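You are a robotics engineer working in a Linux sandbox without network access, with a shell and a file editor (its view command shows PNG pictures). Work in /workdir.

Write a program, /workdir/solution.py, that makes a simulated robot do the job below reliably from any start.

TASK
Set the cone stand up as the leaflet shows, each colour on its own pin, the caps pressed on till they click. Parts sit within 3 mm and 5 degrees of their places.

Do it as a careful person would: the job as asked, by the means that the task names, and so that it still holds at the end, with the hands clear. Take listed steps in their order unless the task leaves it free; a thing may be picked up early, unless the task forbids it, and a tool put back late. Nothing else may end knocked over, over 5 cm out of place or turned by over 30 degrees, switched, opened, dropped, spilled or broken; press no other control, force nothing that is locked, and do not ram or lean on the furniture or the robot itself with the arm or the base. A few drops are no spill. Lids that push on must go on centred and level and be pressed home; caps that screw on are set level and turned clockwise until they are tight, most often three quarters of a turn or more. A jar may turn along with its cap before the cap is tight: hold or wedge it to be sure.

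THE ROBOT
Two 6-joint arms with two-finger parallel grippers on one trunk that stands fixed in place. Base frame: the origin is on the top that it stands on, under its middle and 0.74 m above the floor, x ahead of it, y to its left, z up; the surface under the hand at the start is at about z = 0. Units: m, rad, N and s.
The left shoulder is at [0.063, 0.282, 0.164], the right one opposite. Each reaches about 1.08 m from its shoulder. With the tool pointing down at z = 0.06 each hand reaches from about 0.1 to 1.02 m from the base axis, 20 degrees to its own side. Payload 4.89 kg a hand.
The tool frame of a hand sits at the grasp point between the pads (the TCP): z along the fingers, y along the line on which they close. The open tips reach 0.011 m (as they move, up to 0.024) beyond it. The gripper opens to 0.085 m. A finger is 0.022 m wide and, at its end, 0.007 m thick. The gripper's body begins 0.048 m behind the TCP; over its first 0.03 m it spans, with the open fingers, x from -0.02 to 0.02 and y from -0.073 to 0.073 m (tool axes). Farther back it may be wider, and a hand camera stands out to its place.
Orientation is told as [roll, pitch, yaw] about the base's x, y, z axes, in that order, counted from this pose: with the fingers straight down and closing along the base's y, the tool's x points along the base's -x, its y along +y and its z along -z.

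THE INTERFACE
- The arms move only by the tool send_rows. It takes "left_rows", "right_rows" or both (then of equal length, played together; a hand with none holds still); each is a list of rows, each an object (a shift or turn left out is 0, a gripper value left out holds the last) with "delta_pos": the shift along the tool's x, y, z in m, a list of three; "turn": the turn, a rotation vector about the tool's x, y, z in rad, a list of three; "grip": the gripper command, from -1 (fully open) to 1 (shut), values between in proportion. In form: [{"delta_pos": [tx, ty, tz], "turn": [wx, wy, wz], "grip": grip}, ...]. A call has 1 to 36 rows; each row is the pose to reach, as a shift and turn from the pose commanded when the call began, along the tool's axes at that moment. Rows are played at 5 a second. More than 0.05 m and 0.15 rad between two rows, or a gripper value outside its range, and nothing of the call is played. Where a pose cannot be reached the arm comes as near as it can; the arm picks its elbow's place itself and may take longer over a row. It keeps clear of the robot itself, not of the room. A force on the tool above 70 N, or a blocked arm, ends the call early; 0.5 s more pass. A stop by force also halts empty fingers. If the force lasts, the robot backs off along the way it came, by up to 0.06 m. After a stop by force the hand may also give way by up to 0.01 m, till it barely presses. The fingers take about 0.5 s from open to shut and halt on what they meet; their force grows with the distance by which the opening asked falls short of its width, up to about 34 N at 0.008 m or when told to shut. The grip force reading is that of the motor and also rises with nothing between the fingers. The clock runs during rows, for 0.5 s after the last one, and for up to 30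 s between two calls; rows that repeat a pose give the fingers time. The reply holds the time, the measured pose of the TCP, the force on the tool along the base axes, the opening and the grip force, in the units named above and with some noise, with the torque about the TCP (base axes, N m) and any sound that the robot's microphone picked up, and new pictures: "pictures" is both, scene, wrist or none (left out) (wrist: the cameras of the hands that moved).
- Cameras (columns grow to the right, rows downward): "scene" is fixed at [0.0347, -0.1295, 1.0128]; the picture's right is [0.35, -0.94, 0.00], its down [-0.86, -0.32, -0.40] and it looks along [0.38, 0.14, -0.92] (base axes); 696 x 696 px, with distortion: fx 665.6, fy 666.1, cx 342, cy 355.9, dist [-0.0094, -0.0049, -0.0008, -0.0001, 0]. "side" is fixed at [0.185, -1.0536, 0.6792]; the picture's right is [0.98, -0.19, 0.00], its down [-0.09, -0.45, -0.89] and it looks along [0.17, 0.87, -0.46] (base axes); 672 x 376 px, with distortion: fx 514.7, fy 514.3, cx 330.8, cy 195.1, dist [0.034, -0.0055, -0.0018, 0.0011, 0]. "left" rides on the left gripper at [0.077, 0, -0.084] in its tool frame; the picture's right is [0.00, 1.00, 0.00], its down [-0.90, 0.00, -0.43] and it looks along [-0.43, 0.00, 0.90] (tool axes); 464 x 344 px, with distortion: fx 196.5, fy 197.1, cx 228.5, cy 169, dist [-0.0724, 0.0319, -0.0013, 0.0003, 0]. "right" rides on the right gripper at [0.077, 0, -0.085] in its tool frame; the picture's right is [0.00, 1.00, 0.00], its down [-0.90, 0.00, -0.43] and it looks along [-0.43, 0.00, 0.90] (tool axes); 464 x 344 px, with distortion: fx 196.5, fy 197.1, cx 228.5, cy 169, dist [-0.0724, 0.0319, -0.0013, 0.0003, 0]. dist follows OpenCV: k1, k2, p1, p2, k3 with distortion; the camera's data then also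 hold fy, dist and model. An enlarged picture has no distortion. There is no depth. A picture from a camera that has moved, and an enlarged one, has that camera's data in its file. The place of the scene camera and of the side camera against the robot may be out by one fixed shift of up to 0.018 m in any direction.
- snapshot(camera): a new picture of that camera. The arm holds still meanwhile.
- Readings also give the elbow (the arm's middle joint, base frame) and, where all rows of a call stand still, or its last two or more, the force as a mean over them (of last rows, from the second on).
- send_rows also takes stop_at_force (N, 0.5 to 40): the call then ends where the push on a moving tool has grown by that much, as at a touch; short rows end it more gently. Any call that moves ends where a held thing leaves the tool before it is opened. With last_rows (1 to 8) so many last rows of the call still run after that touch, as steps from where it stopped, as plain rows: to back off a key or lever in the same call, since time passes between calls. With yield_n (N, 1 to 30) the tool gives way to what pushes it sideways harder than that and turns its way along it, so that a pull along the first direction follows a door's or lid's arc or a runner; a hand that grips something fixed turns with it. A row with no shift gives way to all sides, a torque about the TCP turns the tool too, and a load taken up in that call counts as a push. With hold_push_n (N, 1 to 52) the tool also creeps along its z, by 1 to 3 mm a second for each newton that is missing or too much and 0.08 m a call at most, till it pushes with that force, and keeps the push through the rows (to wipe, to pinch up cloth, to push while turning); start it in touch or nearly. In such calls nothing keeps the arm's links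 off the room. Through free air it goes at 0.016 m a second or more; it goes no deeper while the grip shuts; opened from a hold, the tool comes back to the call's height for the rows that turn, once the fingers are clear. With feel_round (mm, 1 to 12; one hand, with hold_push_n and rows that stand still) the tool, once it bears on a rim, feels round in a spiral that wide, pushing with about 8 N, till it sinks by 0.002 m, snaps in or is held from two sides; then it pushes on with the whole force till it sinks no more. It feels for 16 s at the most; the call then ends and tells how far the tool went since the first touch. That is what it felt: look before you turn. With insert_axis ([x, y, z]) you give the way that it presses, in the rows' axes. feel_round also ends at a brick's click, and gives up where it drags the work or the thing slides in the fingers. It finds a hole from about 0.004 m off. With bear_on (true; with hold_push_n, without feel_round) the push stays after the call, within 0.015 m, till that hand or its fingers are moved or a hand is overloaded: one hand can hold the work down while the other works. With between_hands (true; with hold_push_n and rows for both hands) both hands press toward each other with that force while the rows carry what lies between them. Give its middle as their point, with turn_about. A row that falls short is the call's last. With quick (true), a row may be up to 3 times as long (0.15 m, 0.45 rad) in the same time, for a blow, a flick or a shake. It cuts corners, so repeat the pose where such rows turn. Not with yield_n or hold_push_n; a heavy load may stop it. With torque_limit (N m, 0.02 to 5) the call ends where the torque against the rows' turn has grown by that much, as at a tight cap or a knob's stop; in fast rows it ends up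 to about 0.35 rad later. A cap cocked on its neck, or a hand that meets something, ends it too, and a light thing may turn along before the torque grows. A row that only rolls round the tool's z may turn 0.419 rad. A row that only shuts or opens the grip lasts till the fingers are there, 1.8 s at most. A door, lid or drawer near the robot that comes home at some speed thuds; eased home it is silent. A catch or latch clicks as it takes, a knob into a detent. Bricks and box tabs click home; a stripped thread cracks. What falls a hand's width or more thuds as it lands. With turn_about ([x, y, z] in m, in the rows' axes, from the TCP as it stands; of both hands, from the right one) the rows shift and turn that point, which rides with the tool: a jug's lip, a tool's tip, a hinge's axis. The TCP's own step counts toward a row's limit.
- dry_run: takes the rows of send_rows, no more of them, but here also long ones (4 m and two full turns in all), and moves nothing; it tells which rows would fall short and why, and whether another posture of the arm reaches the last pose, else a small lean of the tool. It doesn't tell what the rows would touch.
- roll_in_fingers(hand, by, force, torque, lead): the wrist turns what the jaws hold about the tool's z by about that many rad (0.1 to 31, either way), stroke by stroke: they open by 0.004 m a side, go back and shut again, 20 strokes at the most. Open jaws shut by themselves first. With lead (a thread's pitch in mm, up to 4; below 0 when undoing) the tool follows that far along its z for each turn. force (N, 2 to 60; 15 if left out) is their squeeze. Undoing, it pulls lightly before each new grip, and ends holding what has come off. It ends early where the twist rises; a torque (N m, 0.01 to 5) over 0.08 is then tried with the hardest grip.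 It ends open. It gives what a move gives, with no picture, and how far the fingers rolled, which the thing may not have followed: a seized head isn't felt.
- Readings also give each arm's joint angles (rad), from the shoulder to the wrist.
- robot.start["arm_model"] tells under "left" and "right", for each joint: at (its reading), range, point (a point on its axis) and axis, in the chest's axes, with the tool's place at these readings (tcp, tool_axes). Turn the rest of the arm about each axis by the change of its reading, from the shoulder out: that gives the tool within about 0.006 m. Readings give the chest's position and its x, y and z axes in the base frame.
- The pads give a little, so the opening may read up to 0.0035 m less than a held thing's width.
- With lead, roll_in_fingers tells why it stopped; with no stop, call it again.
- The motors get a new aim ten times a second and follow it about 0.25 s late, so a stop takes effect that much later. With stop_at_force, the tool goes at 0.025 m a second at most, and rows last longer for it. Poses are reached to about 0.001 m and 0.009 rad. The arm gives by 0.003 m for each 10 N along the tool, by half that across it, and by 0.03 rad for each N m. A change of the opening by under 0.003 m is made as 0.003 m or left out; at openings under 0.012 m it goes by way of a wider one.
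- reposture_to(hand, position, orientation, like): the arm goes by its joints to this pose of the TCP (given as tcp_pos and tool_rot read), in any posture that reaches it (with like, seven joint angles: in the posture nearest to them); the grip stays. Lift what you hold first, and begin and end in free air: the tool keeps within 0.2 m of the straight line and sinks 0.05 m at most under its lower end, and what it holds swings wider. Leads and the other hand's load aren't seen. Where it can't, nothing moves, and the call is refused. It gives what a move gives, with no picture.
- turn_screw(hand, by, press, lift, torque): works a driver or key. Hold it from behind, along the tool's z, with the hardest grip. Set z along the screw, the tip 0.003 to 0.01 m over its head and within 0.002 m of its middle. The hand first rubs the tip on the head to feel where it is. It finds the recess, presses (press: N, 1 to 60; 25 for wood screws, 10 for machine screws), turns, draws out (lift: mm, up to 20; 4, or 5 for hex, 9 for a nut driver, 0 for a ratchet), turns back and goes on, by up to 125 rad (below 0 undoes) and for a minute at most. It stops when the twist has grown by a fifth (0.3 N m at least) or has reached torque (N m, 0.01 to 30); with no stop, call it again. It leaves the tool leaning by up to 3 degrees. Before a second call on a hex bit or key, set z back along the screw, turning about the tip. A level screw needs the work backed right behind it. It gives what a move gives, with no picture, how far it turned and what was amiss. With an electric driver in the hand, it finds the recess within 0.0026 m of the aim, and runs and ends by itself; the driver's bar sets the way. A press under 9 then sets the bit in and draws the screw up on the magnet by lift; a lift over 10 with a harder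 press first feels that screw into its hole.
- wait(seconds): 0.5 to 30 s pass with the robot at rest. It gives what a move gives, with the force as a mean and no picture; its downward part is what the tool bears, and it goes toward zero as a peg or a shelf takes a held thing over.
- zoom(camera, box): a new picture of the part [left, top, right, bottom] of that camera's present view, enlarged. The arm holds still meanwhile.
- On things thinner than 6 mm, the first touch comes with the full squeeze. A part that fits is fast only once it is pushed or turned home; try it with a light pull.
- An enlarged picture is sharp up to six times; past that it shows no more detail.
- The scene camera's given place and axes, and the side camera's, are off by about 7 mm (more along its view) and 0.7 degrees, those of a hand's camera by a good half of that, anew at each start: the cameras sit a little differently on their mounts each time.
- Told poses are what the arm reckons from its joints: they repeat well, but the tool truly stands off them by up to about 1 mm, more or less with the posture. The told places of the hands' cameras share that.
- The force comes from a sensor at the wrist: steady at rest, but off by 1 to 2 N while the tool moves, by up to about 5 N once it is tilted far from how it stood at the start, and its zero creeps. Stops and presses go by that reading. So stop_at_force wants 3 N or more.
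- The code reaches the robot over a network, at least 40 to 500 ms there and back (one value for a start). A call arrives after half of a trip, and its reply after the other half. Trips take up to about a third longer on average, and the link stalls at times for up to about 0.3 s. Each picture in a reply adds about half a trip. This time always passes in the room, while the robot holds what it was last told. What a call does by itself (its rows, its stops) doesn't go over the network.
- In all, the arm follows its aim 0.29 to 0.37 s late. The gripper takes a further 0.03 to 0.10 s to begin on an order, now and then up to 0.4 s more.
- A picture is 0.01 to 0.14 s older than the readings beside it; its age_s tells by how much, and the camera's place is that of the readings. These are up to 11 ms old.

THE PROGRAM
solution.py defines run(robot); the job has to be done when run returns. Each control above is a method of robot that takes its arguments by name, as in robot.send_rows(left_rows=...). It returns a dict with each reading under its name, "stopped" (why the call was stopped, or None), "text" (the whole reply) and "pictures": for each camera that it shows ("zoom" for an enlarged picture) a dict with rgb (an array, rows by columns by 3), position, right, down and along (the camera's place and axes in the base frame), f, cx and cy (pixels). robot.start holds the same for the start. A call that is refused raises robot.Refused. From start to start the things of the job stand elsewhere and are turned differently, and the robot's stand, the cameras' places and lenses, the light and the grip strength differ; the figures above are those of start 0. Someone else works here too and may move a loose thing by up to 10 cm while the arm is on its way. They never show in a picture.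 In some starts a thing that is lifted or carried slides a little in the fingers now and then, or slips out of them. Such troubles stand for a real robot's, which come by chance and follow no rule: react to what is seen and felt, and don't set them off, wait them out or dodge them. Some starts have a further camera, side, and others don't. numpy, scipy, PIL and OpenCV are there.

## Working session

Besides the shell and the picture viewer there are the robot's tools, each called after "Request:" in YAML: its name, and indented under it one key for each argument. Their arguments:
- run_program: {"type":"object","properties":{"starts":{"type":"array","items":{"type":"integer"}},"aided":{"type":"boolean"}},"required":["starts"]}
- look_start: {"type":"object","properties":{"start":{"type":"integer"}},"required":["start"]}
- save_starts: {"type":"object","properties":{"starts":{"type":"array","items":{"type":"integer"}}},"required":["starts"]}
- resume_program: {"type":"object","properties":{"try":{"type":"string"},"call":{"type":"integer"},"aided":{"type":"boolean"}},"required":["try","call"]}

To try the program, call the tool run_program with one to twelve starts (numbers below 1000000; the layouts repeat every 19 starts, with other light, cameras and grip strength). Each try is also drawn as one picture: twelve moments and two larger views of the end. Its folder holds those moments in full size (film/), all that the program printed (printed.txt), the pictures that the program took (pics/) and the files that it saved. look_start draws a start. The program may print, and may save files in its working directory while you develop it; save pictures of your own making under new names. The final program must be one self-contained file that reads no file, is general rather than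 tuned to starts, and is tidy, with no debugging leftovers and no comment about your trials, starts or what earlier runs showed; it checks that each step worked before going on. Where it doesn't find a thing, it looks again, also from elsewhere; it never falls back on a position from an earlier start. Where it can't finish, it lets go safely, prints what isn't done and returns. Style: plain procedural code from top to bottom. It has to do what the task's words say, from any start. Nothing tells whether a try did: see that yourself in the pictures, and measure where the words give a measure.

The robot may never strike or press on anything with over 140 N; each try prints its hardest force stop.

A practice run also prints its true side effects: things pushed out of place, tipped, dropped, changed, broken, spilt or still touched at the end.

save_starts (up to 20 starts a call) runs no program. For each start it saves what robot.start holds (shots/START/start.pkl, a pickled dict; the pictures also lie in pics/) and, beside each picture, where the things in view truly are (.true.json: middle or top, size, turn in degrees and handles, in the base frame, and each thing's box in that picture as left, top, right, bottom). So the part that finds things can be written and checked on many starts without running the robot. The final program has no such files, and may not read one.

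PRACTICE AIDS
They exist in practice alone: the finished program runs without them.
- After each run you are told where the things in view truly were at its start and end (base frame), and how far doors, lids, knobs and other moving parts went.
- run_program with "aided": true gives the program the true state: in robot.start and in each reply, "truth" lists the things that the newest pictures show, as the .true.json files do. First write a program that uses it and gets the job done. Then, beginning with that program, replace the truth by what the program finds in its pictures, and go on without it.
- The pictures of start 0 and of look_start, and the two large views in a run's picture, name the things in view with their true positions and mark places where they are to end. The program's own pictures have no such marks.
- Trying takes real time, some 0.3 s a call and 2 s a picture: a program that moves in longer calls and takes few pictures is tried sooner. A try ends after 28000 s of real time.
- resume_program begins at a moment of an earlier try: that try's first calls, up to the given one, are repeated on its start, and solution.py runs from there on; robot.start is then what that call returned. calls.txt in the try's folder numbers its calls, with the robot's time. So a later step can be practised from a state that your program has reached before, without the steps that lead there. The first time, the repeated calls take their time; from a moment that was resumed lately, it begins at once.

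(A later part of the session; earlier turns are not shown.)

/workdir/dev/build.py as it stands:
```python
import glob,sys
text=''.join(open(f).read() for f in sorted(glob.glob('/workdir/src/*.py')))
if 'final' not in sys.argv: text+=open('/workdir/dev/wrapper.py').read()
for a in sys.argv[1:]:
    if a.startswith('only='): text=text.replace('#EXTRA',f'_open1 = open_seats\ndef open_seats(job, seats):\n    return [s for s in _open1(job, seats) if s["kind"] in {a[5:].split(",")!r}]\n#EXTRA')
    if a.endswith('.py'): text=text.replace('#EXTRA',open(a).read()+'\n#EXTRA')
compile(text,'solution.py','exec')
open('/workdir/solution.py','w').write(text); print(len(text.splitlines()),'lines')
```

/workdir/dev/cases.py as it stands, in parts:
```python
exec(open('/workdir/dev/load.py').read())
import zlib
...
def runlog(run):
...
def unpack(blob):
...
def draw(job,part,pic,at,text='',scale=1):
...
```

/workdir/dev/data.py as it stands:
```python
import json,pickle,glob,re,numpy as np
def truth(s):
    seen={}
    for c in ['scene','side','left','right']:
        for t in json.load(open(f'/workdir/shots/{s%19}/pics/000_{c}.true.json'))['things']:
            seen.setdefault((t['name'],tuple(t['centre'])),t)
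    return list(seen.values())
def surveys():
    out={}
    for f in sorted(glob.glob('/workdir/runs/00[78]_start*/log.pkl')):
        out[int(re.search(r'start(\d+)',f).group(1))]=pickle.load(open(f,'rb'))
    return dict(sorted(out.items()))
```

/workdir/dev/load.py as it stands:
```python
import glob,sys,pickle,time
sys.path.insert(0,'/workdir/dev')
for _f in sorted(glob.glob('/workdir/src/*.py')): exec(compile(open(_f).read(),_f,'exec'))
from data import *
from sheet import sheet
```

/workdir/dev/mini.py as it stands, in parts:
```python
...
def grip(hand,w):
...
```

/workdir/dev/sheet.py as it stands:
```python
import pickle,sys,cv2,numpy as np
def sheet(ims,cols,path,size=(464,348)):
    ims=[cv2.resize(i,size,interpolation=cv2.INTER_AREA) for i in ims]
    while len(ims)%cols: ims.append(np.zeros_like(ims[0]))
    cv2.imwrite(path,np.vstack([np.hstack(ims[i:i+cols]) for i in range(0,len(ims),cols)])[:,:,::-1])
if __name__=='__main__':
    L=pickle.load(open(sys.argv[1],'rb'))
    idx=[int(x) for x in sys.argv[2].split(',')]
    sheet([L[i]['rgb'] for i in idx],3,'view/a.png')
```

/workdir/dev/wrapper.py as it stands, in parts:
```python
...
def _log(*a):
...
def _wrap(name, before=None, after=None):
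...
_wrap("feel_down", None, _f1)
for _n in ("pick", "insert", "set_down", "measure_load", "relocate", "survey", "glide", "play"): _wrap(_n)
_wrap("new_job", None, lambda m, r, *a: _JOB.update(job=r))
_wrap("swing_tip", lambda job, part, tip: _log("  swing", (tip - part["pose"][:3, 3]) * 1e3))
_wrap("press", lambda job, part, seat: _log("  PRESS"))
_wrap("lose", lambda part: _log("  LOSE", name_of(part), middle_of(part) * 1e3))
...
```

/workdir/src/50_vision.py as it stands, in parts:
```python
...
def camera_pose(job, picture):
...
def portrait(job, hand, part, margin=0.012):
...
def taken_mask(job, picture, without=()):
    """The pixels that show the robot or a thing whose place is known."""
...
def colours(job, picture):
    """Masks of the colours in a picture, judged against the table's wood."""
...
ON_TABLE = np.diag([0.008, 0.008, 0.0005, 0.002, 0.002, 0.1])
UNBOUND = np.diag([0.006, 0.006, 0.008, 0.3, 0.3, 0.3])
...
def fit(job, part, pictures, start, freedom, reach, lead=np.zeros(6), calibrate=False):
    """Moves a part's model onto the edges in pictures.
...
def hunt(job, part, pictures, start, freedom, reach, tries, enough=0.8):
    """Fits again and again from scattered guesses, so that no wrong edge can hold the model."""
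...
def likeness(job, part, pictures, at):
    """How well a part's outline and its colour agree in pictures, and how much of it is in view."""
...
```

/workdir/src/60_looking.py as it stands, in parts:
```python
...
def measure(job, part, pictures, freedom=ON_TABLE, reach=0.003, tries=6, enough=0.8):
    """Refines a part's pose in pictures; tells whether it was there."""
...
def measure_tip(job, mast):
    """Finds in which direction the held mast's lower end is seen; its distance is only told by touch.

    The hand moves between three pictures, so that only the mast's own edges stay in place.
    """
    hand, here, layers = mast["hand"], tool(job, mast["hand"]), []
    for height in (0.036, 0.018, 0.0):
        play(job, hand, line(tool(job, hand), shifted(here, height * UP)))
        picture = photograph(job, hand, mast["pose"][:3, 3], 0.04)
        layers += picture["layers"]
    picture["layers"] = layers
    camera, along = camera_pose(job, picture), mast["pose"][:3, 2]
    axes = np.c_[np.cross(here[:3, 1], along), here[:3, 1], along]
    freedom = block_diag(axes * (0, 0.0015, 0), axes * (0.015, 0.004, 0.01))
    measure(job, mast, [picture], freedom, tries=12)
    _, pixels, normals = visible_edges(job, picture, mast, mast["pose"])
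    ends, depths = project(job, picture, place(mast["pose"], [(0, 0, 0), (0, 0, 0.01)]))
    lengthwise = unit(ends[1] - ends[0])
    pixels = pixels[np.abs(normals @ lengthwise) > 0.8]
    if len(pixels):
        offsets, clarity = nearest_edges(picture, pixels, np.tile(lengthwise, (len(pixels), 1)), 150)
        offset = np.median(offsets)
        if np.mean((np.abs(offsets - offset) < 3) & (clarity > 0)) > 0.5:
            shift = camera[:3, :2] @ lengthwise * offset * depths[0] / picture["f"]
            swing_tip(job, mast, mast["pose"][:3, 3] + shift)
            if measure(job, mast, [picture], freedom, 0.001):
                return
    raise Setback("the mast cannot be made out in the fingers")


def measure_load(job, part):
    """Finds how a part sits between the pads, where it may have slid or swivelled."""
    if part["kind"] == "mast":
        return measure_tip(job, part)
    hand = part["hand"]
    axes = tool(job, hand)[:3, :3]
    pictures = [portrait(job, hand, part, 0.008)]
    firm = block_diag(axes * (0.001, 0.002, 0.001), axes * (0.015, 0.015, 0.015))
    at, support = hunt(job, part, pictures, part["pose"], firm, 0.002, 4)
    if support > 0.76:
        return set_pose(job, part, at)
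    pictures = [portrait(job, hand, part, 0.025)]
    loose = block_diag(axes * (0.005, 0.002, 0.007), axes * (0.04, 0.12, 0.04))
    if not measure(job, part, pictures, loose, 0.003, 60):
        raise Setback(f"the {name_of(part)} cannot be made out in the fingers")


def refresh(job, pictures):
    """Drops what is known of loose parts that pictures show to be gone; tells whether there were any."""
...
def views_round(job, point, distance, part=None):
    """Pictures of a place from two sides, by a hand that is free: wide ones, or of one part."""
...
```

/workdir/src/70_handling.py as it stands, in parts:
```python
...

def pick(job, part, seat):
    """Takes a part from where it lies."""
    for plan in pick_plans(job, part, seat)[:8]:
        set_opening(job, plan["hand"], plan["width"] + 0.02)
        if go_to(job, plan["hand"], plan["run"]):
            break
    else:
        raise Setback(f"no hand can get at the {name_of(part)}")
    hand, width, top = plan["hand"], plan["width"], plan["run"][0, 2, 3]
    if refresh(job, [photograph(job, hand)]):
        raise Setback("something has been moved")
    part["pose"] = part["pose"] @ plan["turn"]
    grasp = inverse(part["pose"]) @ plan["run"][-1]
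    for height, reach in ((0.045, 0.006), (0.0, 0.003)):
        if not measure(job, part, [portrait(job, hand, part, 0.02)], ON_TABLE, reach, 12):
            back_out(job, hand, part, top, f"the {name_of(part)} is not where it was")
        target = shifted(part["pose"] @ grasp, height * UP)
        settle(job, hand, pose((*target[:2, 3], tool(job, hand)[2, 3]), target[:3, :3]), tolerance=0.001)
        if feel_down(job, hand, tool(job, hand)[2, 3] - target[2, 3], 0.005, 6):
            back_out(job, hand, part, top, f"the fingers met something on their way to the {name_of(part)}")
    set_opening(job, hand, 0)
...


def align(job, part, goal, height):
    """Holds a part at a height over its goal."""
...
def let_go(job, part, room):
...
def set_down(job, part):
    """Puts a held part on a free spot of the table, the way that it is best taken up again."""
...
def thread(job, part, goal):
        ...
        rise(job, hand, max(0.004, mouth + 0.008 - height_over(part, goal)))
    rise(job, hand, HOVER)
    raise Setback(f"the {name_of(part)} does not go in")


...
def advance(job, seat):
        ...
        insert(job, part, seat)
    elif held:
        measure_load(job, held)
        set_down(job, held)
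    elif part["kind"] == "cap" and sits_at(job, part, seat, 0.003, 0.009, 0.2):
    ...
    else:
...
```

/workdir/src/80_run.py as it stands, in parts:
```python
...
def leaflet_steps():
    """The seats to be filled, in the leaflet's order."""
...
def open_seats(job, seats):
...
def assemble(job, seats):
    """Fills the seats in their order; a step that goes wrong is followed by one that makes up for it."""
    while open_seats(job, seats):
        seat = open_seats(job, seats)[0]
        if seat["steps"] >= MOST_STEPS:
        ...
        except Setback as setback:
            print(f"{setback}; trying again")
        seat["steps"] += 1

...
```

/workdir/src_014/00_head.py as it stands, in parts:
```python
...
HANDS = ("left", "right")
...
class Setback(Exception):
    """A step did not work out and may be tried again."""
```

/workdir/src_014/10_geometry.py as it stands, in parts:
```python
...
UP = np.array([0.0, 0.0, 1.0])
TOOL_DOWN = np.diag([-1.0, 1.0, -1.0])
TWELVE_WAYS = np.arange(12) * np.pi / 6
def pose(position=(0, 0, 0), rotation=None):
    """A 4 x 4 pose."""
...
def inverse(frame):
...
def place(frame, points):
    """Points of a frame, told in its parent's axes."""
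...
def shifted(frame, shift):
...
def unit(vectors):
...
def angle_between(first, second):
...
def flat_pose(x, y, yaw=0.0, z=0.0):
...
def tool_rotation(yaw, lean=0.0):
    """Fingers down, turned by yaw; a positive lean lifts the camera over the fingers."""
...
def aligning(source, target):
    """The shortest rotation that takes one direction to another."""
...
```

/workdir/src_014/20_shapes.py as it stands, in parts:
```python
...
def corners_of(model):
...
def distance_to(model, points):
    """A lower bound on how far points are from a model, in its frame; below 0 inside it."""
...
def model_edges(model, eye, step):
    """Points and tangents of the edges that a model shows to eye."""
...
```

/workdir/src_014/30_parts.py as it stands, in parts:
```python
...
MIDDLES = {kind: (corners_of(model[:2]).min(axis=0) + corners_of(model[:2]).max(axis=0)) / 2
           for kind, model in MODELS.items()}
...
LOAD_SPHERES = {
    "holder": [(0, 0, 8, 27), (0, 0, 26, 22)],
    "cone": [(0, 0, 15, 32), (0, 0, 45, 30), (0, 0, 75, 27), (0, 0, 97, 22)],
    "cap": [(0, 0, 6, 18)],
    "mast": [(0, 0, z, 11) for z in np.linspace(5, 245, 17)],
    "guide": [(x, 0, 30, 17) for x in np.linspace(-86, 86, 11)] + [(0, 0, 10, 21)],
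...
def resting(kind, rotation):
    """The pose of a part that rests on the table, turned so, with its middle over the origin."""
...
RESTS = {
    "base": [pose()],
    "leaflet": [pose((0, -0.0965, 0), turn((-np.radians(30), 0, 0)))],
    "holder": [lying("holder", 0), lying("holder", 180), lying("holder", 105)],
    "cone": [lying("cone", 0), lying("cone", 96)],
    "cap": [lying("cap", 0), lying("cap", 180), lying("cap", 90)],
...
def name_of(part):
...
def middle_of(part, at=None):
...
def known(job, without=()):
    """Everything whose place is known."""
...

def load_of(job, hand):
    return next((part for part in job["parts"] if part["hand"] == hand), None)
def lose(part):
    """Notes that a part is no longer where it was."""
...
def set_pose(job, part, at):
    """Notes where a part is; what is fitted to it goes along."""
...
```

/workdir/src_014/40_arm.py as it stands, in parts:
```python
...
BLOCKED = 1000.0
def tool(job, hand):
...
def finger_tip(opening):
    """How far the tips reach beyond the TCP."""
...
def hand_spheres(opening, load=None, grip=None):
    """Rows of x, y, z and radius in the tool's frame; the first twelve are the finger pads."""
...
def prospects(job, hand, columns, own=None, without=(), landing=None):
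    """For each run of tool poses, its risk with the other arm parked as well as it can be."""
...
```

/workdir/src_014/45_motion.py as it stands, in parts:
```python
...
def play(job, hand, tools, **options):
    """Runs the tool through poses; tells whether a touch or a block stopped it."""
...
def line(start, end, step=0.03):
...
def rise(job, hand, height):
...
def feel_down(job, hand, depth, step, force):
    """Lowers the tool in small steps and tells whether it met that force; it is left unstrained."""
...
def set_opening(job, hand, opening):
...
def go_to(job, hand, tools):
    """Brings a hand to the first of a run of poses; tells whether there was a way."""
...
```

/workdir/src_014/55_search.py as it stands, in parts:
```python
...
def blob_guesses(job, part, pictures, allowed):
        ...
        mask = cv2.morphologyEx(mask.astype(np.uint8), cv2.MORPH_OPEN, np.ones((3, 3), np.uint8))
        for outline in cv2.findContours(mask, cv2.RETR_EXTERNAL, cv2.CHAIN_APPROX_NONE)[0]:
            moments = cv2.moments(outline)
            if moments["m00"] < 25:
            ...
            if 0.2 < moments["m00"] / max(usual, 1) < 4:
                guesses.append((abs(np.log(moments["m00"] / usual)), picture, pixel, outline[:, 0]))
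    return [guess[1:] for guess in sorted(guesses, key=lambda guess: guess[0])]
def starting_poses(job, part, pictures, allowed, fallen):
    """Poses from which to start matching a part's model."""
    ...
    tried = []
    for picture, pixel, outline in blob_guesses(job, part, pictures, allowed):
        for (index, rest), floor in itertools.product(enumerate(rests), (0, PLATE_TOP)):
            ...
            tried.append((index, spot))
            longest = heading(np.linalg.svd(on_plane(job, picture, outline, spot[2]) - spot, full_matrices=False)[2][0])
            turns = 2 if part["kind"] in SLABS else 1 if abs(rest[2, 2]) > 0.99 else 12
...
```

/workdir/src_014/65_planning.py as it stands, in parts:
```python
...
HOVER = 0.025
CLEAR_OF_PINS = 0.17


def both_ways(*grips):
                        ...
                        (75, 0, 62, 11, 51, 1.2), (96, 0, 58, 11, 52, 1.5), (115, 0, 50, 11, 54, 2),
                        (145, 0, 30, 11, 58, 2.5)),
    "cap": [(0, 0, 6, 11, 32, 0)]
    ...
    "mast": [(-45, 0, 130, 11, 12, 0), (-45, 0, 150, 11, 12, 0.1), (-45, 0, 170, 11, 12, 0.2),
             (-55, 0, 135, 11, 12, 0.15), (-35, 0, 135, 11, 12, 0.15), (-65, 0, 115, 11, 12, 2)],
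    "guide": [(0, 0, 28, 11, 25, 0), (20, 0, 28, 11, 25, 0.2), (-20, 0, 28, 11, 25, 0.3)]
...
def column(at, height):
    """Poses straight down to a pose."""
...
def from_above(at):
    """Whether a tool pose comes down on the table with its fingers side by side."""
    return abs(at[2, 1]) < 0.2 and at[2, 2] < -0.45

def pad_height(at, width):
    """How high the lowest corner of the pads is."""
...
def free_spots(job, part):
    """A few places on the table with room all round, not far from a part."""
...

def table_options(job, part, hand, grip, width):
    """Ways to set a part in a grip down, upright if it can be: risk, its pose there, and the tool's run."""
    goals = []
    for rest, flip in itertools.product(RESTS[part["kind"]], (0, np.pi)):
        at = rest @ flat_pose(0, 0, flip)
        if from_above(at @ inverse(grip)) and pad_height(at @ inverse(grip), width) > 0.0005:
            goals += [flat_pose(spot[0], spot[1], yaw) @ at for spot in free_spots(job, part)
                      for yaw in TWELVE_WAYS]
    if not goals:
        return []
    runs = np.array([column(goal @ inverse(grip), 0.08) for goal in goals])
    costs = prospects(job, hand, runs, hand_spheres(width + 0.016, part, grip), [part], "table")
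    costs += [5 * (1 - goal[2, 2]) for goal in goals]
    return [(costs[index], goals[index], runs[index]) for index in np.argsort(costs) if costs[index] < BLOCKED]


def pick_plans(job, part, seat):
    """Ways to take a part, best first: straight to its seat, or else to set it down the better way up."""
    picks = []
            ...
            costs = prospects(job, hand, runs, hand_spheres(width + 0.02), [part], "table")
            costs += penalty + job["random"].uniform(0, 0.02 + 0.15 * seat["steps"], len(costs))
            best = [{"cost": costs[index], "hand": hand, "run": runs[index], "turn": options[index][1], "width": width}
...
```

View /workdir/view/a.png

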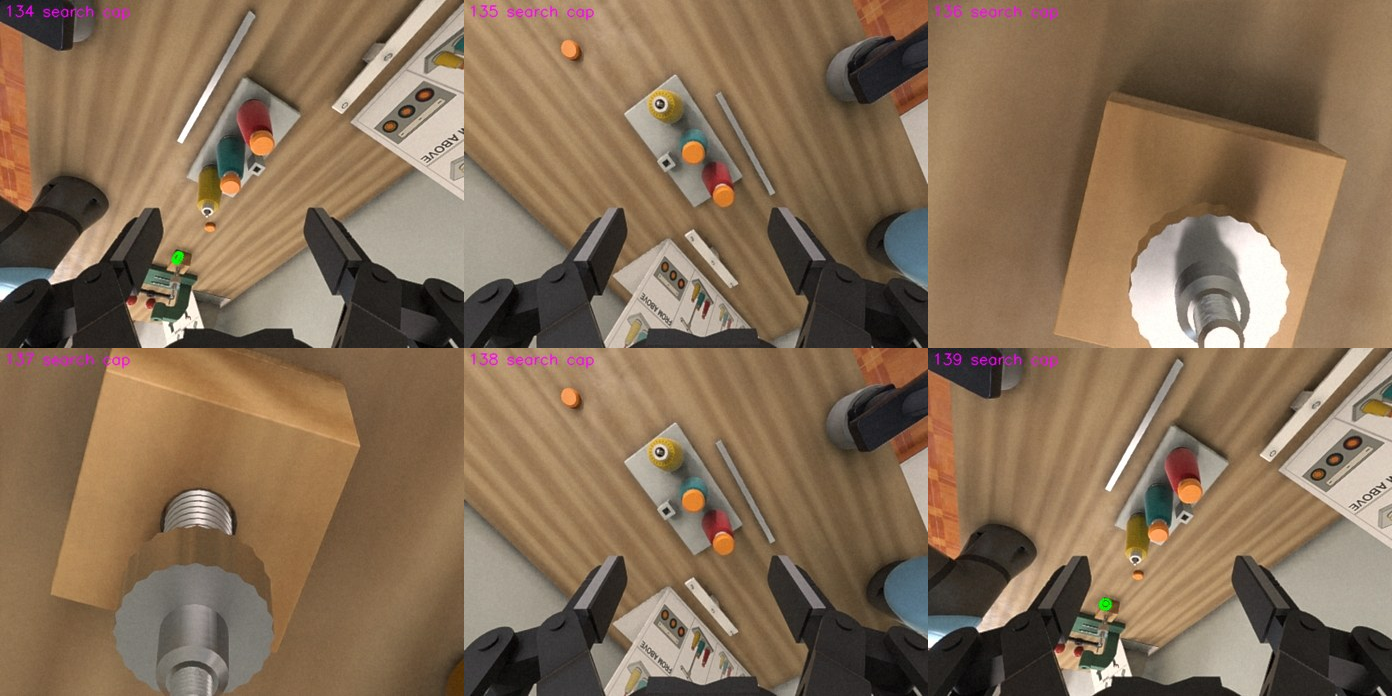

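```bash
cd /workdir && cat > dev/ed.py <<'EOF'
def sub(f, a, b):
    f='/workdir/src/'+f if not f.startswith('dev') else '/workdir/'+f
    import glob; f=glob.glob(f+'*')[0]
    t=open(f).read(); assert t.count(a)==1, (f, a[:60], t.count(a)); open(f,'w').write(t.replace(a,b))
def redef(f, name, new):
    import glob,re; f=glob.glob('/workdir/src/'+f+'*')[0]
    t=open(f).read(); a=t.index(f'def {name}('); m=re.search(r'\n\n\n|\Z',t[a:]); open(f,'w').write(t[:a]+new.strip('\n')+t[a+m.start():])
EOF
python3 - <<'EOF'
exec(open('/workdir/dev/ed.py').read())
redef('50','free_mask','''
def free_mask(job, picture, part):
    """The pixels in which a part can be told by its colour; a bright one may stand before other parts."""
    without = [part] + [job["base"]] * (part["colour"] != "pale")
    if part is job["base"]:
        without += [other for other in job["parts"] if other["seat"]]
    key = [part["colour"]] + [other["pose"].tobytes() for other in known(job, without)]
    if picture.get("free", (None,))[0] != key:
        free = ~taken_mask(job, picture, without)
        if part["kind"] in ("cone", "cap"):
            without += [other for other in job["parts"][2:] if other["colour"] != part["colour"]]
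            free |= colours(job, picture)[part["colour"]] & ~taken_mask(job, picture, without)
        picture["free"] = (key, free)
    return picture["free"][1]
''')
redef('55','search','''
def propped_poses(job, part, picture, start):
    """Poses of a long part with its ends raised, all of which look alike in one picture."""
    flat = hunt(job, part, [picture], start, ON_TABLE, 0.006, 5)[0]
    eye, extent = camera_pose(job, picture)[:3, 3], np.ptp(corners_of(part["model"]), axis=0)
    ends = place(flat, MIDDLES[part["kind"]] + np.outer((-0.5, 0.5), extent * (extent == extent.max())))
    for heights in itertools.product((0, 0.018, 0.04, 0.065, 0.095), repeat=2):
        raised = ends + (eye - ends) * (heights / (eye[2] - ends[:, 2]))[:, None]
        rotation = aligning(ends[1] - ends[0], raised[1] - raised[0]) @ flat[:3, :3]
        yield pose(raised.mean(axis=0) - rotation @ MIDDLES[part["kind"]], rotation)


def search(job, part, pictures, near=None, within=0.13, fallen=False, hints=(), ruled_out=()):
    """Looks for a part in pictures, anywhere on the table or near a place; gives its pose or None."""
    def allowed(spots):
        free = np.all(spots < job["walls"], axis=-1) & (spots[..., 0] > -0.06) & (spots[..., 1] > -0.68)
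        for spot in ruled_out:
            free &= np.linalg.norm(spots - spot[:2], axis=-1) > 0.025
        return free if near is None else free & (np.linalg.norm(spots - near[:2], axis=-1) < within)

    def rate(at, support):
        alike, seen = likeness(job, part, pictures, at)
        if part["kind"] == "mast" and abs(at[2, 2]) > 0.9:
            alike = support - 0.2  # Upright, it mirrors the table, so its colour tells nothing.
        return alike * support * (alike > 0.5 and seen > 0.3 and support > 0.4), support, at

    starts = [(likeness(job, part, pictures, start)[0], start)
              for start in starting_poses(job, part, pictures, allowed, fallen)]
    starts = [start for alike, start in sorted(starts, key=lambda entry: -entry[0]) if alike > 0.25]
    reach = 0.025 if part["kind"] == "leaflet" else 0.006
    found = [(0, 0, None)]
    for start in [*hints, *starts[:12 if fallen else 4]]:
        found.append(rate(*hunt(job, part, pictures, start, ON_TABLE, reach, 5, 0.72)))
        if not fallen and found[-1][0] > 0.45:
            break
    best = max(found, key=lambda entry: entry[0])
    if fallen and best[1] < 0.75:
        starts = [*hints, *starts[:3]]
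        if part["kind"] in ("cone", "mast", "guide"):
            fits = [fit(job, part, pictures, at, UNBOUND, reach) for picture in pictures[:2] for start in starts[-4:]
                    for at in propped_poses(job, part, picture, start) if at[2, 2] < 0.9 or part["kind"] == "guide"]
            starts += [at for at, *_ in sorted(fits, key=lambda entry: -entry[1])[:3]]
        for start in starts:
            askew = rate(*hunt(job, part, pictures, start, UNBOUND, reach, 12, 0.75))
            best = askew if askew[0] > best[0] + 0.06 else best
    return best[2]
''')
redef('60','relocate','''
def relocate(job, part, hints=()):
    """Looks for a part that is not where it was: first round that place, then all over the table."""
    part["sought"] = True
    near = part["last_seen"] if part["last_seen"] is not None else np.array([0.3, 0, 0])
    spots = [np.array([x, y, 0.0]) for x in (0.15, 0.45) for y in (-0.4, -0.15, 0.1, 0.35)]
    pictures, ruled_out = [], []
    for spot in [near * (1, 1, 0)] + sorted(spots, key=lambda spot: np.linalg.norm(spot - near)):
        pictures = views_round(job, spot, 0.42) + pictures[:2]
        if not pictures:
            continue
        refresh(job, pictures[:2])
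        rough = part["pose"] = search(job, part, pictures, spot, 0.35, True, hints, ruled_out)
        if rough is not None:
            ruled_out.append(middle_of(part))
            close = views_round(job, middle_of(part), 0.3, part)
            part["pose"] = search(job, part, close + pictures[:1], middle_of(part), 0.05, True, [*hints, rough])
            if part["pose"] is not None:
                return
    raise Setback(f"the {name_of(part)} is not to be seen")
''')
EOF
cat > dev/t_search.py <<'EOF'
exec(open('/workdir/dev/cases.py').read())
ims=[]
for arg in sys.argv[1:]:
    run,n=arg.split(':'); job,part,pics,(a,k)=unpack([c for c in runlog(run)['cases'] if c[1]==int(n) and c[0]=='search'][-1][2])
    t0=time.time(); r=search(job,part,pics,*a,**k)
    print(arg,name_of(part),None if r is None else (middle_of(part,r)*1e3,r[:3,2].round(2).tolist(),'sup %.2f'%fit(job,part,pics,r,UNBOUND*0.01,0.001)[1],np.round(likeness(job,part,pics,r),2).tolist()),f'{time.time()-t0:.0f}s',flush=True)
    ims+=[draw(job,part,p,r,arg) for p in pics[:2]]
sheet(ims,4,'/workdir/view/a.png',(360,270))
EOF
OMP_NUM_THREADS=1 python3 dev/t_search.py 013_start49:134 013_start51:140 014_start55:182 014_start55:184 014_start56:112 014_start53:99
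```

```text
013_start49:134 cap (array([329.8, -77.4, 141.2]), [0.0, 0.0, 1.0], 'sup 0.73', [0.97, 0.89]) 3s
013_start51:140 cap (array([368.9,  -4.6, 141.7]), [0.0, 0.0, 1.0], 'sup 0.78', [0.98, 0.95]) 2s
014_start55:182 mast (array([401.3,  51.5,  45.4]), [0.0, 0.94, -0.35], 'sup 0.85', [0.72, 0.39]) 14s
014_start55:184 mast (array([415.3,  48.4,  16.3]), [0.12, -0.99, 0.08], 'sup 0.66', [0.61, 0.4]) 12s
014_start56:112 mast (array([253. , 102.7,   7. ]), [-0.04, 1.0, 0.05], 'sup 0.93', [0.95, 1.0]) 22s
014_start53:99 mast (array([254.8,  87.2,   7.3]), [-0.03, 1.0, 0.07], 'sup 0.76', [0.92, 1.0]) 21s
```

View /workdir/view/a.png

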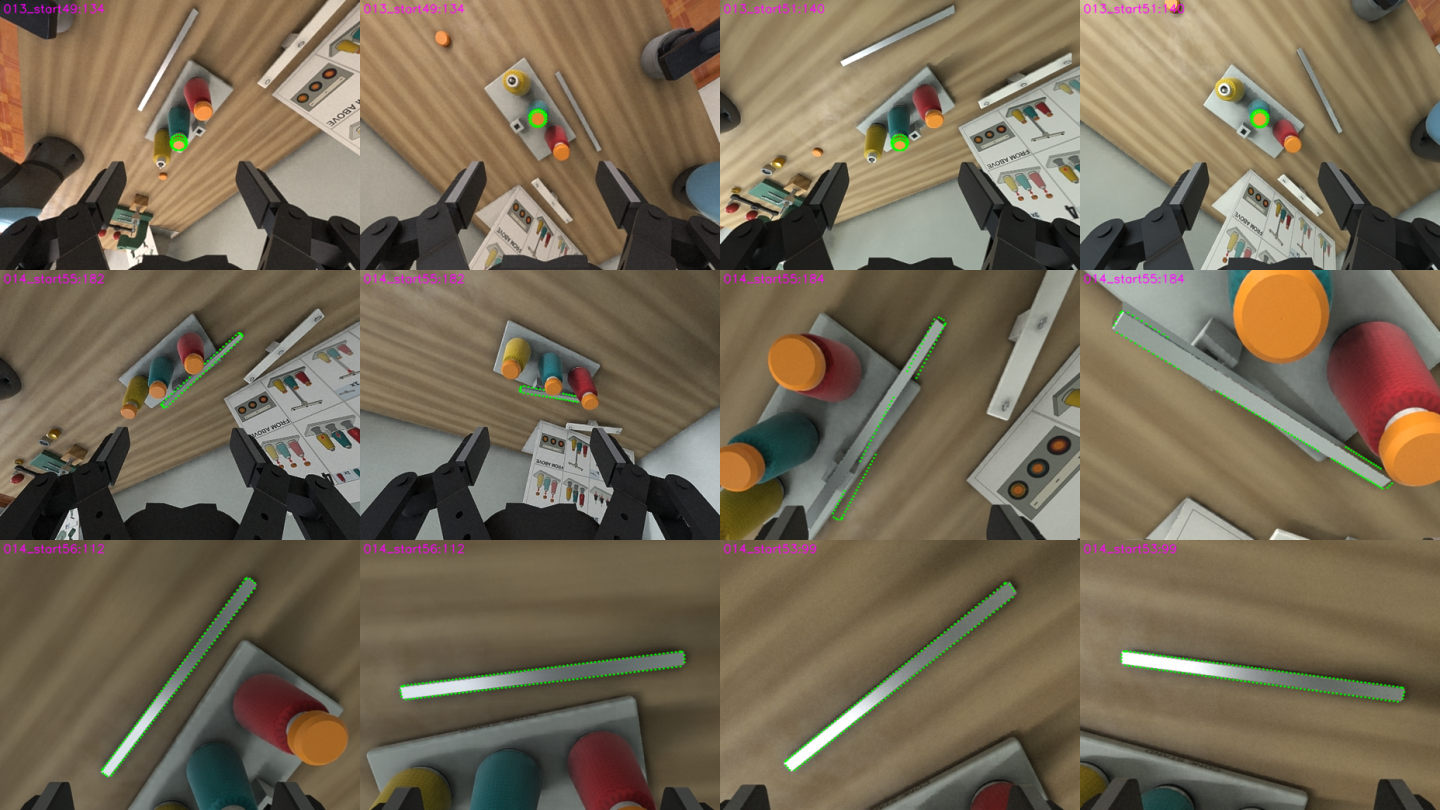

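```bash
cd /workdir && python3 - <<'EOF'
exec(open('/workdir/dev/ed.py').read())
sub('30','''def load_of(job, hand):''','''def outline(part, at):
    """Points along the edges that a part shows from above."""
    eye = place(inverse(at), middle_of(part, at) + UP)
    return place(at, model_edges(part["model"], eye, 0.01)[0])


def room_round(job, part, points):
    """How far some points are from everything but a part; below 0 inside another thing."""
    return np.min([distance_to(other["model"], place(inverse(other["pose"]), points)).min(axis=-1)
                   for other in known(job, [part])], axis=0, initial=1.0)


def load_of(job, hand):''')
sub('55','''        alike, seen = likeness(job, part, pictures, at)
        if part["kind"] == "mast"''','''        sunk = place(at, corners_of(part["model"]))[:, 2].min() < -0.003
        if fallen and (sunk or room_round(job, part, outline(part, at)) < -0.004):
            return 0, 0, None
        alike, seen = likeness(job, part, pictures, at)
        if part["kind"] == "mast"''')
t=open('/workdir/src/55_search.py').read().replace('for outline in cv2','for contour in cv2').replace('cv2.moments(outline)','cv2.moments(contour)').replace('pixel, outline[:, 0]','pixel, contour[:, 0]').replace('for picture, pixel, outline in','for picture, pixel, contour in').replace('picture, outline, spot[2]','picture, contour, spot[2]')
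open('/workdir/src/55_search.py','w').write(t)

# grips
sub('65','''(145, 0, 30, 11, 58, 2.5)),''','''(145, 0, 30, 11, 58, 2.5), (90, 0, 90, 11, 45, 2.5), (90, 0, 20, 11, 58, 2.5),
                        (60, 0, 109, 8, 22, 3)),''')
sub('65','''(-35, 0, 135, 11, 12, 0.15), (-65, 0, 115, 11, 12, 2)],''','''(-35, 0, 135, 11, 12, 0.15), (-65, 0, 115, 11, 12, 2),
             (-45, 0, 195, 11, 12, 2.5)],''')
sub('65','''    """Whether a tool pose comes down on the table with its fingers side by side."""
    return abs(at[2, 1]) < 0.2 and at[2, 2] < -0.45''','''    """Whether a tool pose comes down on the table with its fingers roughly side by side."""
    return abs(at[2, 1]) < 0.55 and at[2, 2] < -0.45''')
sub('65','''            costs += penalty + job["random"]''','''            costs += penalty + 4 * np.abs(runs[:, 0, 2, 1]) + job["random"]''')
redef('65','table_options','''
def table_options(job, part, hand, grip, width):
    """Ways to set a part in a grip down, upright if it can be: risk, its pose there, and the tool's run."""
    rests = [(rest @ flat_pose(0, 0, flip), 0) for rest in RESTS[part["kind"]] for flip in (0, np.pi)]
    rests.append((resting(part["kind"], TOOL_DOWN @ grip[:3, :3]), 30))
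    goals, penalties, spots = [], [], free_spots(job, part)
    for rest, penalty in rests:
        held = rest @ inverse(grip)
        drop = max(0.0, 0.0005 - pad_height(held, width))
        if from_above(held) and drop < 0.02:
            goals += [flat_pose(*spot[:2], yaw, drop) @ rest for spot in spots for yaw in TWELVE_WAYS]
            penalties += [penalty + 5 * (1 - rest[2, 2]) + 4 * abs(held[2, 1]) + 2000 * drop] * 12 * len(spots)
    if not goals:
        return []
    runs = np.array([column(goal @ inverse(grip), 0.08) for goal in goals])
    costs = prospects(job, hand, runs, hand_spheres(width + 0.016, part, grip), [part], "table") + penalties
    return [(costs[index], goals[index], runs[index]) for index in np.argsort(costs) if costs[index] < BLOCKED]
''')
open('/workdir/src/65_planning.py','a').write('''def pulls(job, part):
    """Level shifts along which a part is free to slide, those that end in the open first."""
    points, rated = outline(part, part["pose"]) + 0.002 * UP, []
    for yaw in np.arange(24) * np.pi / 12:
        shift = DRAG * np.array([np.cos(yaw), np.sin(yaw), 0])
        path = points + np.linspace(0, 1, 9)[:, None, None] * shift
        room = np.minimum(room_round(job, part, path), job["clutter"].query(path)[0].min(axis=1))
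        raised = path[-1] * (1, 1, 0) + 0.06 * UP
        rated.append((np.mean(room_round(job, part, raised[:, None]).clip(0, 0.1)) + 10 * min(0, room.min() + 0.002), shift))
    return sorted(rated, key=lambda entry: -entry[0])


def drag_plans(job, part):
    """Ways to press shut fingertips on a part and pull it into the open, best first: cost, hand, run."""
    axis = place(part["pose"], np.array(LOAD_SPHERES[part["kind"]])[:, :3] / 1000)
    plans = []
    for merit, shift in pulls(job, part)[:5]:
        runs, penalties = [], []
        for spot, offset in itertools.product(axis[::len(axis) // 6 + 1], (0, 0.01)):
            plumb = (spot + offset * unit(shift)) * (1, 1, 0) + np.outer(np.arange(0.2, 0, -0.001), UP)
            top = plumb[distance_to(part["model"], place(inverse(part["pose"]), plumb)) < -0.002][:1]
            for point, yaw, lean in itertools.product(top, TWELVE_WAYS, (0, 0.45, 0.8)):
                at = pose(point, tool_rotation(yaw, lean)) @ pose((0.011 * -np.sign(lean), 0, -finger_tip(0)))
                runs.append(np.vstack([column(at, 0.12), [shifted(at, shift / 2), shifted(at, shift)]]))
                penalties.append(lean + 30 * offset + 10 * np.linalg.norm(np.cross(point - middle_of(part), unit(shift))[2]))
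        for hand in HANDS if runs else ():
            costs = prospects(job, hand, np.array(runs), hand_spheres(0), [part], "table") + penalties - 100 * merit
            plans += [(costs[index], hand, runs[index]) for index in np.argsort(costs)[:2] if costs[index] < BLOCKED / 2]
    return sorted(plans, key=lambda plan: plan[0])


''')
sub('65','''CLEAR_OF_PINS = 0.17
''','''CLEAR_OF_PINS = 0.17
DRAG = 0.06
''')
sub('70','''def pick(job, part, seat):''','''def drag(job, part):
    """Pulls a part that the fingers cannot get round into the open, pressing on it with their tips."""
    for _, hand, run in drag_plans(job, part)[:8]:
        set_opening(job, hand, 0)
        if go_to(job, hand, run):
            break
    else:
        raise Setback(f"no hand can get at the {name_of(part)}")
    feel_down(job, hand, 0.1, 0.005, 5)
    if feel_down(job, hand, tool(job, hand)[2, 3] - run[-1, 2, 3] + 0.006, 0.001, 4):
        pressed = shifted(tool(job, hand), -0.0015 * UP)
        play(job, hand, [pressed])
        play(job, hand, line(pressed, shifted(pressed, run[-1, :3, 3] - run[-3, :3, 3]), 0.004), stop_at_force=10)
    lose(part)
    rise(job, hand, 0.12)


def pick(job, part, seat):''')
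sub('70','''        raise Setback(f"no hand can get at the {name_of(part)}")
    hand, width, top''','''        return drag(job, part)
    hand, width, top''')
sub('70','''    measure_load(job, part)
    align(job, part, shifted(goal, 0.02 * UP), 0)
    feel_down(job, hand, 0.028, 0.0008, 4)
    let_go(job, part, 0.016)
    part["pose"] = goal
    rise(job, hand, 0.08)
''','''    if not feel_down(job, hand, 0.06, 0.003, 4):
        feel_down(job, hand, 0.028, 0.0008, 4)
    let_go(job, part, 0.016)
    lose(part)
    rise(job, hand, 0.08)
''')
sub('70','''    rise(job, hand, HOVER)
    raise Setback(f"the {name_of(part)} does not go in")''','''    rise(job, hand, HOVER)
    part["direct"] = False
    raise Setback(f"the {name_of(part)} does not go in")''')
sub('70','''    elif held:
        measure_load(job, held)
        set_down(job, held)''','''    elif held:
        set_down(job, held)''')
sub('60','''            if measure(job, mast, [picture], freedom, 0.001):
                return
    raise Setback("the mast cannot be made out in the fingers")
''','''            return measure(job, mast, [picture], freedom, 0.001)
    return False
''')
redef('60','measure_load','''
def measure_body(job, part):
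    hand = part["hand"]
    axes = tool(job, hand)[:3, :3]
    firm = block_diag(axes * (0.001, 0.002, 0.001), axes * (0.015, 0.015, 0.015))
    at, support = hunt(job, part, [portrait(job, hand, part, 0.008)], part["pose"], firm, 0.002, 4)
    if support > 0.76:
        set_pose(job, part, at)
        return True
    loose = block_diag(axes * (0.005, 0.002, 0.007), axes * (0.04, 0.12, 0.04))
    return measure(job, part, [portrait(job, hand, part, 0.025)], loose, 0.003, 60)


def measure_load(job, part):
    """Finds how a part sits between the pads, where it may have slid or swivelled; else it is to be set down."""
    if not (measure_tip if part["kind"] == "mast" else measure_body)(job, part):
        part["direct"] = False
        raise Setback(f"the {name_of(part)} cannot be made out in the fingers")
''')
sub('80','''    while open_seats(job, seats):
        seat = open''','''    told = None
    while open_seats(job, seats):
        seat = open''')
sub('80','''            print(f"{setback}; trying again")
''','''            if str(setback) != told:
                told = str(setback)
                print(f"{told}; trying again")
''')
sub('dev/wrapper.py','''_wrap("press",''','''_wrap("drag_plans", None, lambda m, r, job, part: _log("  DRAG", name_of(part), middle_of(part) * 1e3, [f"{c:.1f} {h} lean {np.degrees(angle_between(run[0][:3, 2], -UP)):.0f} {(run[-1, :3, 3] - run[-3, :3, 3]) * 1e3}" for c, h, run in r[:1]]))
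_wrap("press",''')
EOF
cat > dev/d3.py <<'EOF'
exec(open('/workdir/dev/cases.py').read())
for arg in sys.argv[1:]:
    run,kind=arg.split(':'); job=runlog(run)['job']
    part=[p for p in job['parts'] if p['kind']==kind and not p['seat']][0]
    seat=[s for s in leaflet_steps() if s['kind']==kind and s['colour']==part['colour']][-1]
    t0=time.time(); P=pick_plans(job,part,seat); t1=time.time(); D=drag_plans(job,part)
    B=inverse(job['base']['pose'])
    print(arg,place(B,middle_of(part))*1e3,'picks',[(round(p['cost'],1),p['hand'],p['direct']) for p in P[:1]],f'{t1-t0:.0f}s','drags',[(round(c,1),h,round(np.degrees(angle_between(r[0][:3,2],-UP))),B[:3,:3]@(r[-1,:3,3]-r[-3,:3,3])*1e3) for c,h,r in D[:2]],f'{time.time()-t1:.0f}s')
EOF
OMP_NUM_THREADS=1 python3 dev/d3.py 013_start46:cone 013_start47:cap 013_start48:cap 014_start56:mast;  OMP_NUM_THREADS=1 python3 dev/t_search.py 014_start55:182 014_start55:184 014_start56:112 014_start53:99
```

```text
013_start46:cone [26.2  8.9 67.3] picks [(np.float64(4.4), 'left', True)] 0s drags [(np.float64(-3.0), 'left', 0, array([ 0. , 60. ,  0.1])), (np.float64(-2.9), 'right', 0, array([ 0. , 60. ,  0.1]))] 4s
013_start47:cap [-45.2 -47.3  24.4] picks [] 0s drags [(np.float64(-0.8), 'left', 26, array([  8.8, -59.3,  -0.1])), (np.float64(-0.8), 'left', 26, array([ -6.8, -59.6,  -0.1]))] 1s
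013_start48:cap [-27.   22.4  25.5] picks [] 0s drags [(np.float64(-2.0), 'left', 26, array([-49.7,  33.6,  -0. ])), (np.float64(-2.0), 'right', 26, array([-49.7,  33.6,  -0. ]))] 1s
014_start56:mast [-25.6 -80.8   6.5] picks [] 0s drags [(np.float64(-5.3), 'left', 26, array([ -7.4, -59.5,   0.1])), (np.float64(-5.2), 'left', 26, array([  8.2, -59.4,   0.1]))] 4s
014_start55:182 mast (array([402. ,  49.7,  44.9]), [-0.02, 0.95, -0.31], 'sup 0.86', [0.72, 0.4]) 14s
014_start55:184 mast None 11s
014_start56:112 mast (array([253.2, 104.7,   5.8]), [-0.04, 1.0, -0.0], 'sup 0.71', [0.93, 1.0]) 20s
014_start53:99 mast (array([254.1,  90.5,   6. ]), [0.02, -1.0, 0.0], 'sup 0.72', [0.92, 1.0]) 19s
```

```bash
cd /workdir && python3 - <<'EOF'
exec(open('/workdir/dev/ed.py').read())
sub('65','pose((0.011 * -np.sign(lean), 0, -finger_tip(0)))','pose((0.011 * np.sign(lean), 0, -finger_tip(0)))')
exec(open('/workdir/dev/load.py').read())
for lean in (0,0.45,0.8): print(pad_height(pose((0,0,0),tool_rotation(0.3,lean))@pose((0.011*np.sign(lean),0,-finger_tip(0))),0))
EOF
cat > dev/x_drag.py <<'EOF'
_prospects3 = prospects
def assemble(job, seats):
    for kind, n, lean in (("mast", 0, 0.45), ("cap", 0, 0), ("cap", 1, 0.45), ("cap", 2, 0.8), ("holder", 0, 0.45), ("guide", 0, 0)):
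        part = [p for p in job["parts"] if p["kind"] == kind][n]
        globals()["prospects"] = lambda job, hand, runs, own=None, without=(), landing=None: _prospects3(job, hand, runs, own, without, landing) + (np.abs(np.arccos(-runs[:, 0, 2, 2].clip(-1, 1)) - lean) * 50 if landing == "table" else 0)
        try:
            before = middle_of(part)
            drag(job, part); relocate(job, part)
            _log("RESULT", kind, (middle_of(part) - before) * 1e3)
        except Setback as e: print(e)
_play3 = play
def play(job, hand, tools, **o):
    r = _play3(job, hand, tools, **o)
    if o or len(tools) == 1: _log("   play", len(tools), o, r, job["state"][hand + "_force"], tool(job, hand)[:3, 3] * 1e3)
    return r
EOF
python3 dev/build.py dev/x_drag.py
```

```text
0.0
0.0
0.0
2072 lines
```

Request:
run_program:
  starts: [56]

```text
start 56: the program ran to its end; ended at 506 s after 241 calls; force stops 0; side effects: none; picture: runs/015_start56/film.png
truly, at the start (base frame, m): stand base middle [0.357, 0.071, 0.073], turned -83.0 degrees; cone holder middle [0.235, 0.353, 0.021], turned -21.0 degrees; red thread cone middle [0.461, -0.216, 0.057], turned 43.0 degrees; cone holder middle [0.338, 0.372, 0.021], turned -104.0 degrees; teal thread cone middle [0.182, 0.187, 0.057], turned 106.0 degrees; cone holder middle [0.397, 0.29, 0.021], turned -72.0 degrees; yellow thread cone middle [0.496, -0.102, 0.057], turned -67.0 degrees; square mast middle [0.249, 0.103, 0.006], turned 59.0 degrees; thread guide middle [0.467, 0.357, 0.022], turned -84.0 degrees; cone cap middle [0.288, -0.114, 0.007], turned 139.0 degrees; cone cap middle [0.112, 0.079, 0.007], turned -83.0 degrees; cone cap middle [0.308, -0.331, 0.007], turned -97.0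 degrees; leaflet middle [0.633, 0.344, 0.133], turned -90.0 degrees; press spindle middle [0.398, -0.45, 0.069], turned -90.0 degrees
truly, at the end (base frame, m): stand base middle [0.357, 0.071, 0.073], turned -83.0 degrees; cone holder middle [0.235, 0.353, 0.021], turned -21.0 degrees; red thread cone middle [0.461, -0.216, 0.057], turned 43.0 degrees; cone holder middle [0.338, 0.372, 0.021], turned -104.0 degrees; teal thread cone middle [0.182, 0.187, 0.057], turned 106.0 degrees; cone holder middle [0.34, 0.274, 0.021], turned -72.0 degrees; yellow thread cone middle [0.496, -0.102, 0.057], turned -67.0 degrees; square mast middle [0.219, 0.05, 0.006], turned 65.0 degrees; thread guide middle [0.467, 0.362, 0.022], turned -83.0 degrees; cone cap middle [0.29, -0.117, 0.007], turned 139.0 degrees; cone cap middle [0.111, 0.079, 0.007], turned -83.0 degrees; cone cap middle [0.308, -0.327, 0.007], turned -97.0 degrees; press spindle middle [0.398, -0.45, 0.069], turned -90.0 degrees; leaflet middle [0.633, 0.344, 0.133], turned -90.0 degrees
Not done: holder, holder, holder, red cone, teal cone, yellow cone, cap, cap, cap, mast, guide
```

```bash
cd /workdir && grep "DRAG\|RESULT\|play\|SETB" runs/015_start56/dev.log | cut -c1-150
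```

```text
[61|88]   DRAG mast [249.3 102.1   5.9] ['-5.1 right lean 26 [-30. -52.   0.]']
[66|107]    play 21 {'stop_at_force': 5} False [-0.7, -1.1, 0.3] [251.2  27.   54.8]
[67|112]    play 26 {'stop_at_force': 4} True [-0.8, -1.3, 0.8] [251.7  27.2  38.1]
[68|113]    play 1 {} False [-1.4, -1.7, 3.7] [251.7  27.2  38.1]
[69|117]    play 16 {'stop_at_force': 10} False [1.2, 2.2, 9.0] [222.4 -24.3  38.1]
[85|145]    play 1 {} False [-0.3, -0.6, -0.3] [237.5  33.6 207.2]
[91|152] RESULT mast [-29.6 -51.4  -0.3]
[91|152]   DRAG cap [ 309.9 -331.7    6.8] ['-9.1 right lean 0 [-15.5  58.    0. ]']
[98|184]    play 21 {'stop_at_force': 5} False [-0.2, 0.3, 0.5] [ 310.4 -331.4   54.4]
[99|189]    play 26 {'stop_at_force': 4} True [-0.1, -0.1, 0.7] [ 309.4 -331.2   37.4]
[100|190]    play 1 {} False [-1.0, -0.4, 3.0] [ 309.5 -331.2   37.3]
[101|191]    play 16 {'stop_at_force': 10} True [0.0, 1.3, 5.3] [ 310.2 -328.6   37.5]
[124|230] RESULT cap [-0.3  4.1  0.9]
[124|230]   DRAG cap [113.7  78.    6.7] ['-8.4 right lean 26 [-58.   15.5   0. ]']
[130|249]    play 21 {'stop_at_force': 5} False [-1.1, 0.4, -0.7] [114.   78.   56.9]
[131|254]    play 26 {'stop_at_force': 4} True [-0.6, 0.1, 0.4] [114.4  78.5  39.7]
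[132|255]    play 1 {} False [-1.1, -0.5, 2.8] [114.3  78.5  39.6]
[133|256]    play 16 {'stop_at_force': 10} True [-3.7, -0.3, 5.6] [113.2  79.5  39.7]
[158|293] RESULT cap [-2.   1.1  0.1]
[158|293]   DRAG cap [ 289.2 -114.3    6.7] ['-8.3 left lean 46 [ 30. -52.   0.]']
[162|314]    play 21 {'stop_at_force': 5} False [-0.2, -0.5, -1.0] [ 293.  -122.4   55.9]
[163|319]    play 27 {'stop_at_force': 4} True [-0.3, -0.6, 0.2] [ 292.9 -122.9   38.2]
[164|320]    play 1 {} False [-1.1, 0.2, 5.1] [ 292.7 -122.6   38. ]
[165|321]    play 16 {'stop_at_force': 10} True [0.5, -2.1, 2.2] [ 295.4 -125.4   38.2]
[186|362] RESULT cap [ 2.5 -2.2  0.1]
[186|362]   DRAG holder [398.5 289.4  20.2] ['-6.0 right lean 26 [-58.  -15.5   0. ]']
[191|375]    play 1 {} False [0.2, 0.0, -0.4] [298.1 -93.3 219.6]
[194|385]    play 21 {'stop_at_force': 5} False [-0.8, -1.2, 0.7] [399.7 289.   83.5]
[195|390]    play 26 {'stop_at_force': 4} True [-0.3, -0.6, 1.3] [399.3 288.9  67. ]
[196|391]    play 1 {} False [-0.9, -0.8, 3.3] [399.3 288.9  67. ]
[197|395]    play 16 {'stop_at_force': 10} False [1.1, 0.0, 6.1] [343.1 273.3  67.2]
[217|439] RESULT holder [-58.1 -16.1   0.4]
[217|439]   DRAG guide [468.5 357.5  15.4] ['-8.9 left lean 0 [-15.5  58.    0. ]']
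[221|466]    play 21 {'stop_at_force': 5} False [-0.3, 0.1, 0.1] [461.6 426.3  71.5]
[222|472]    play 26 {'stop_at_force': 4} False [-0.2, -0.3, 0.8] [461.4 426.   46. ]
[237|496] RESULT guide [-1.4  4.7 -0.4]
```

```bash
cd /workdir && python3 - <<'EOF'
exec(open('/workdir/dev/ed.py').read())
sub('70','''    if feel_down(job, hand, tool(job, hand)[2, 3] - run[-1, 2, 3] + 0.006, 0.001, 4):
        pressed = shifted(tool(job, hand), -0.0015 * UP)
        play(job, hand, [pressed])
        play(job, hand, line(pressed, shifted(pressed, run[-1, :3, 3] - run[-3, :3, 3]), 0.004), stop_at_force=10)
''','''    if feel_down(job, hand, tool(job, hand)[2, 3] - run[-1, 2, 3] + 0.012, 0.001, 4):
        here = tool(job, hand)
        way = line(here, shifted(here, run[-1, :3, 3] - run[-3, :3, 3]), 0.003)
        play(job, hand, [here] * 4 + way, hold_push_n=5, insert_axis=(-here[2, :3]).tolist())
''')
sub('65','''10 * np.linalg.norm(np.cross(point - middle_of(part), unit(shift))[2]))''','''15 * np.linalg.norm((point - middle_of(part))[:2]))''')
sub('65','''lean + 30 * offset + 15''','''lean + 15''')
EOF
sed -i 's/(("mast", 0, 0.45), ("cap", 0, 0), ("cap", 1, 0.45), ("cap", 2, 0.8), ("holder", 0, 0.45), ("guide", 0, 0))/(("cap", 0, 0), ("cap", 1, 0.45), ("cap", 2, 0.8), ("guide", 0, 0), ("mast", 0, 0.8))/' dev/x_drag.py; python3 dev/build.py dev/x_drag.py
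```

```text
2072 lines
```

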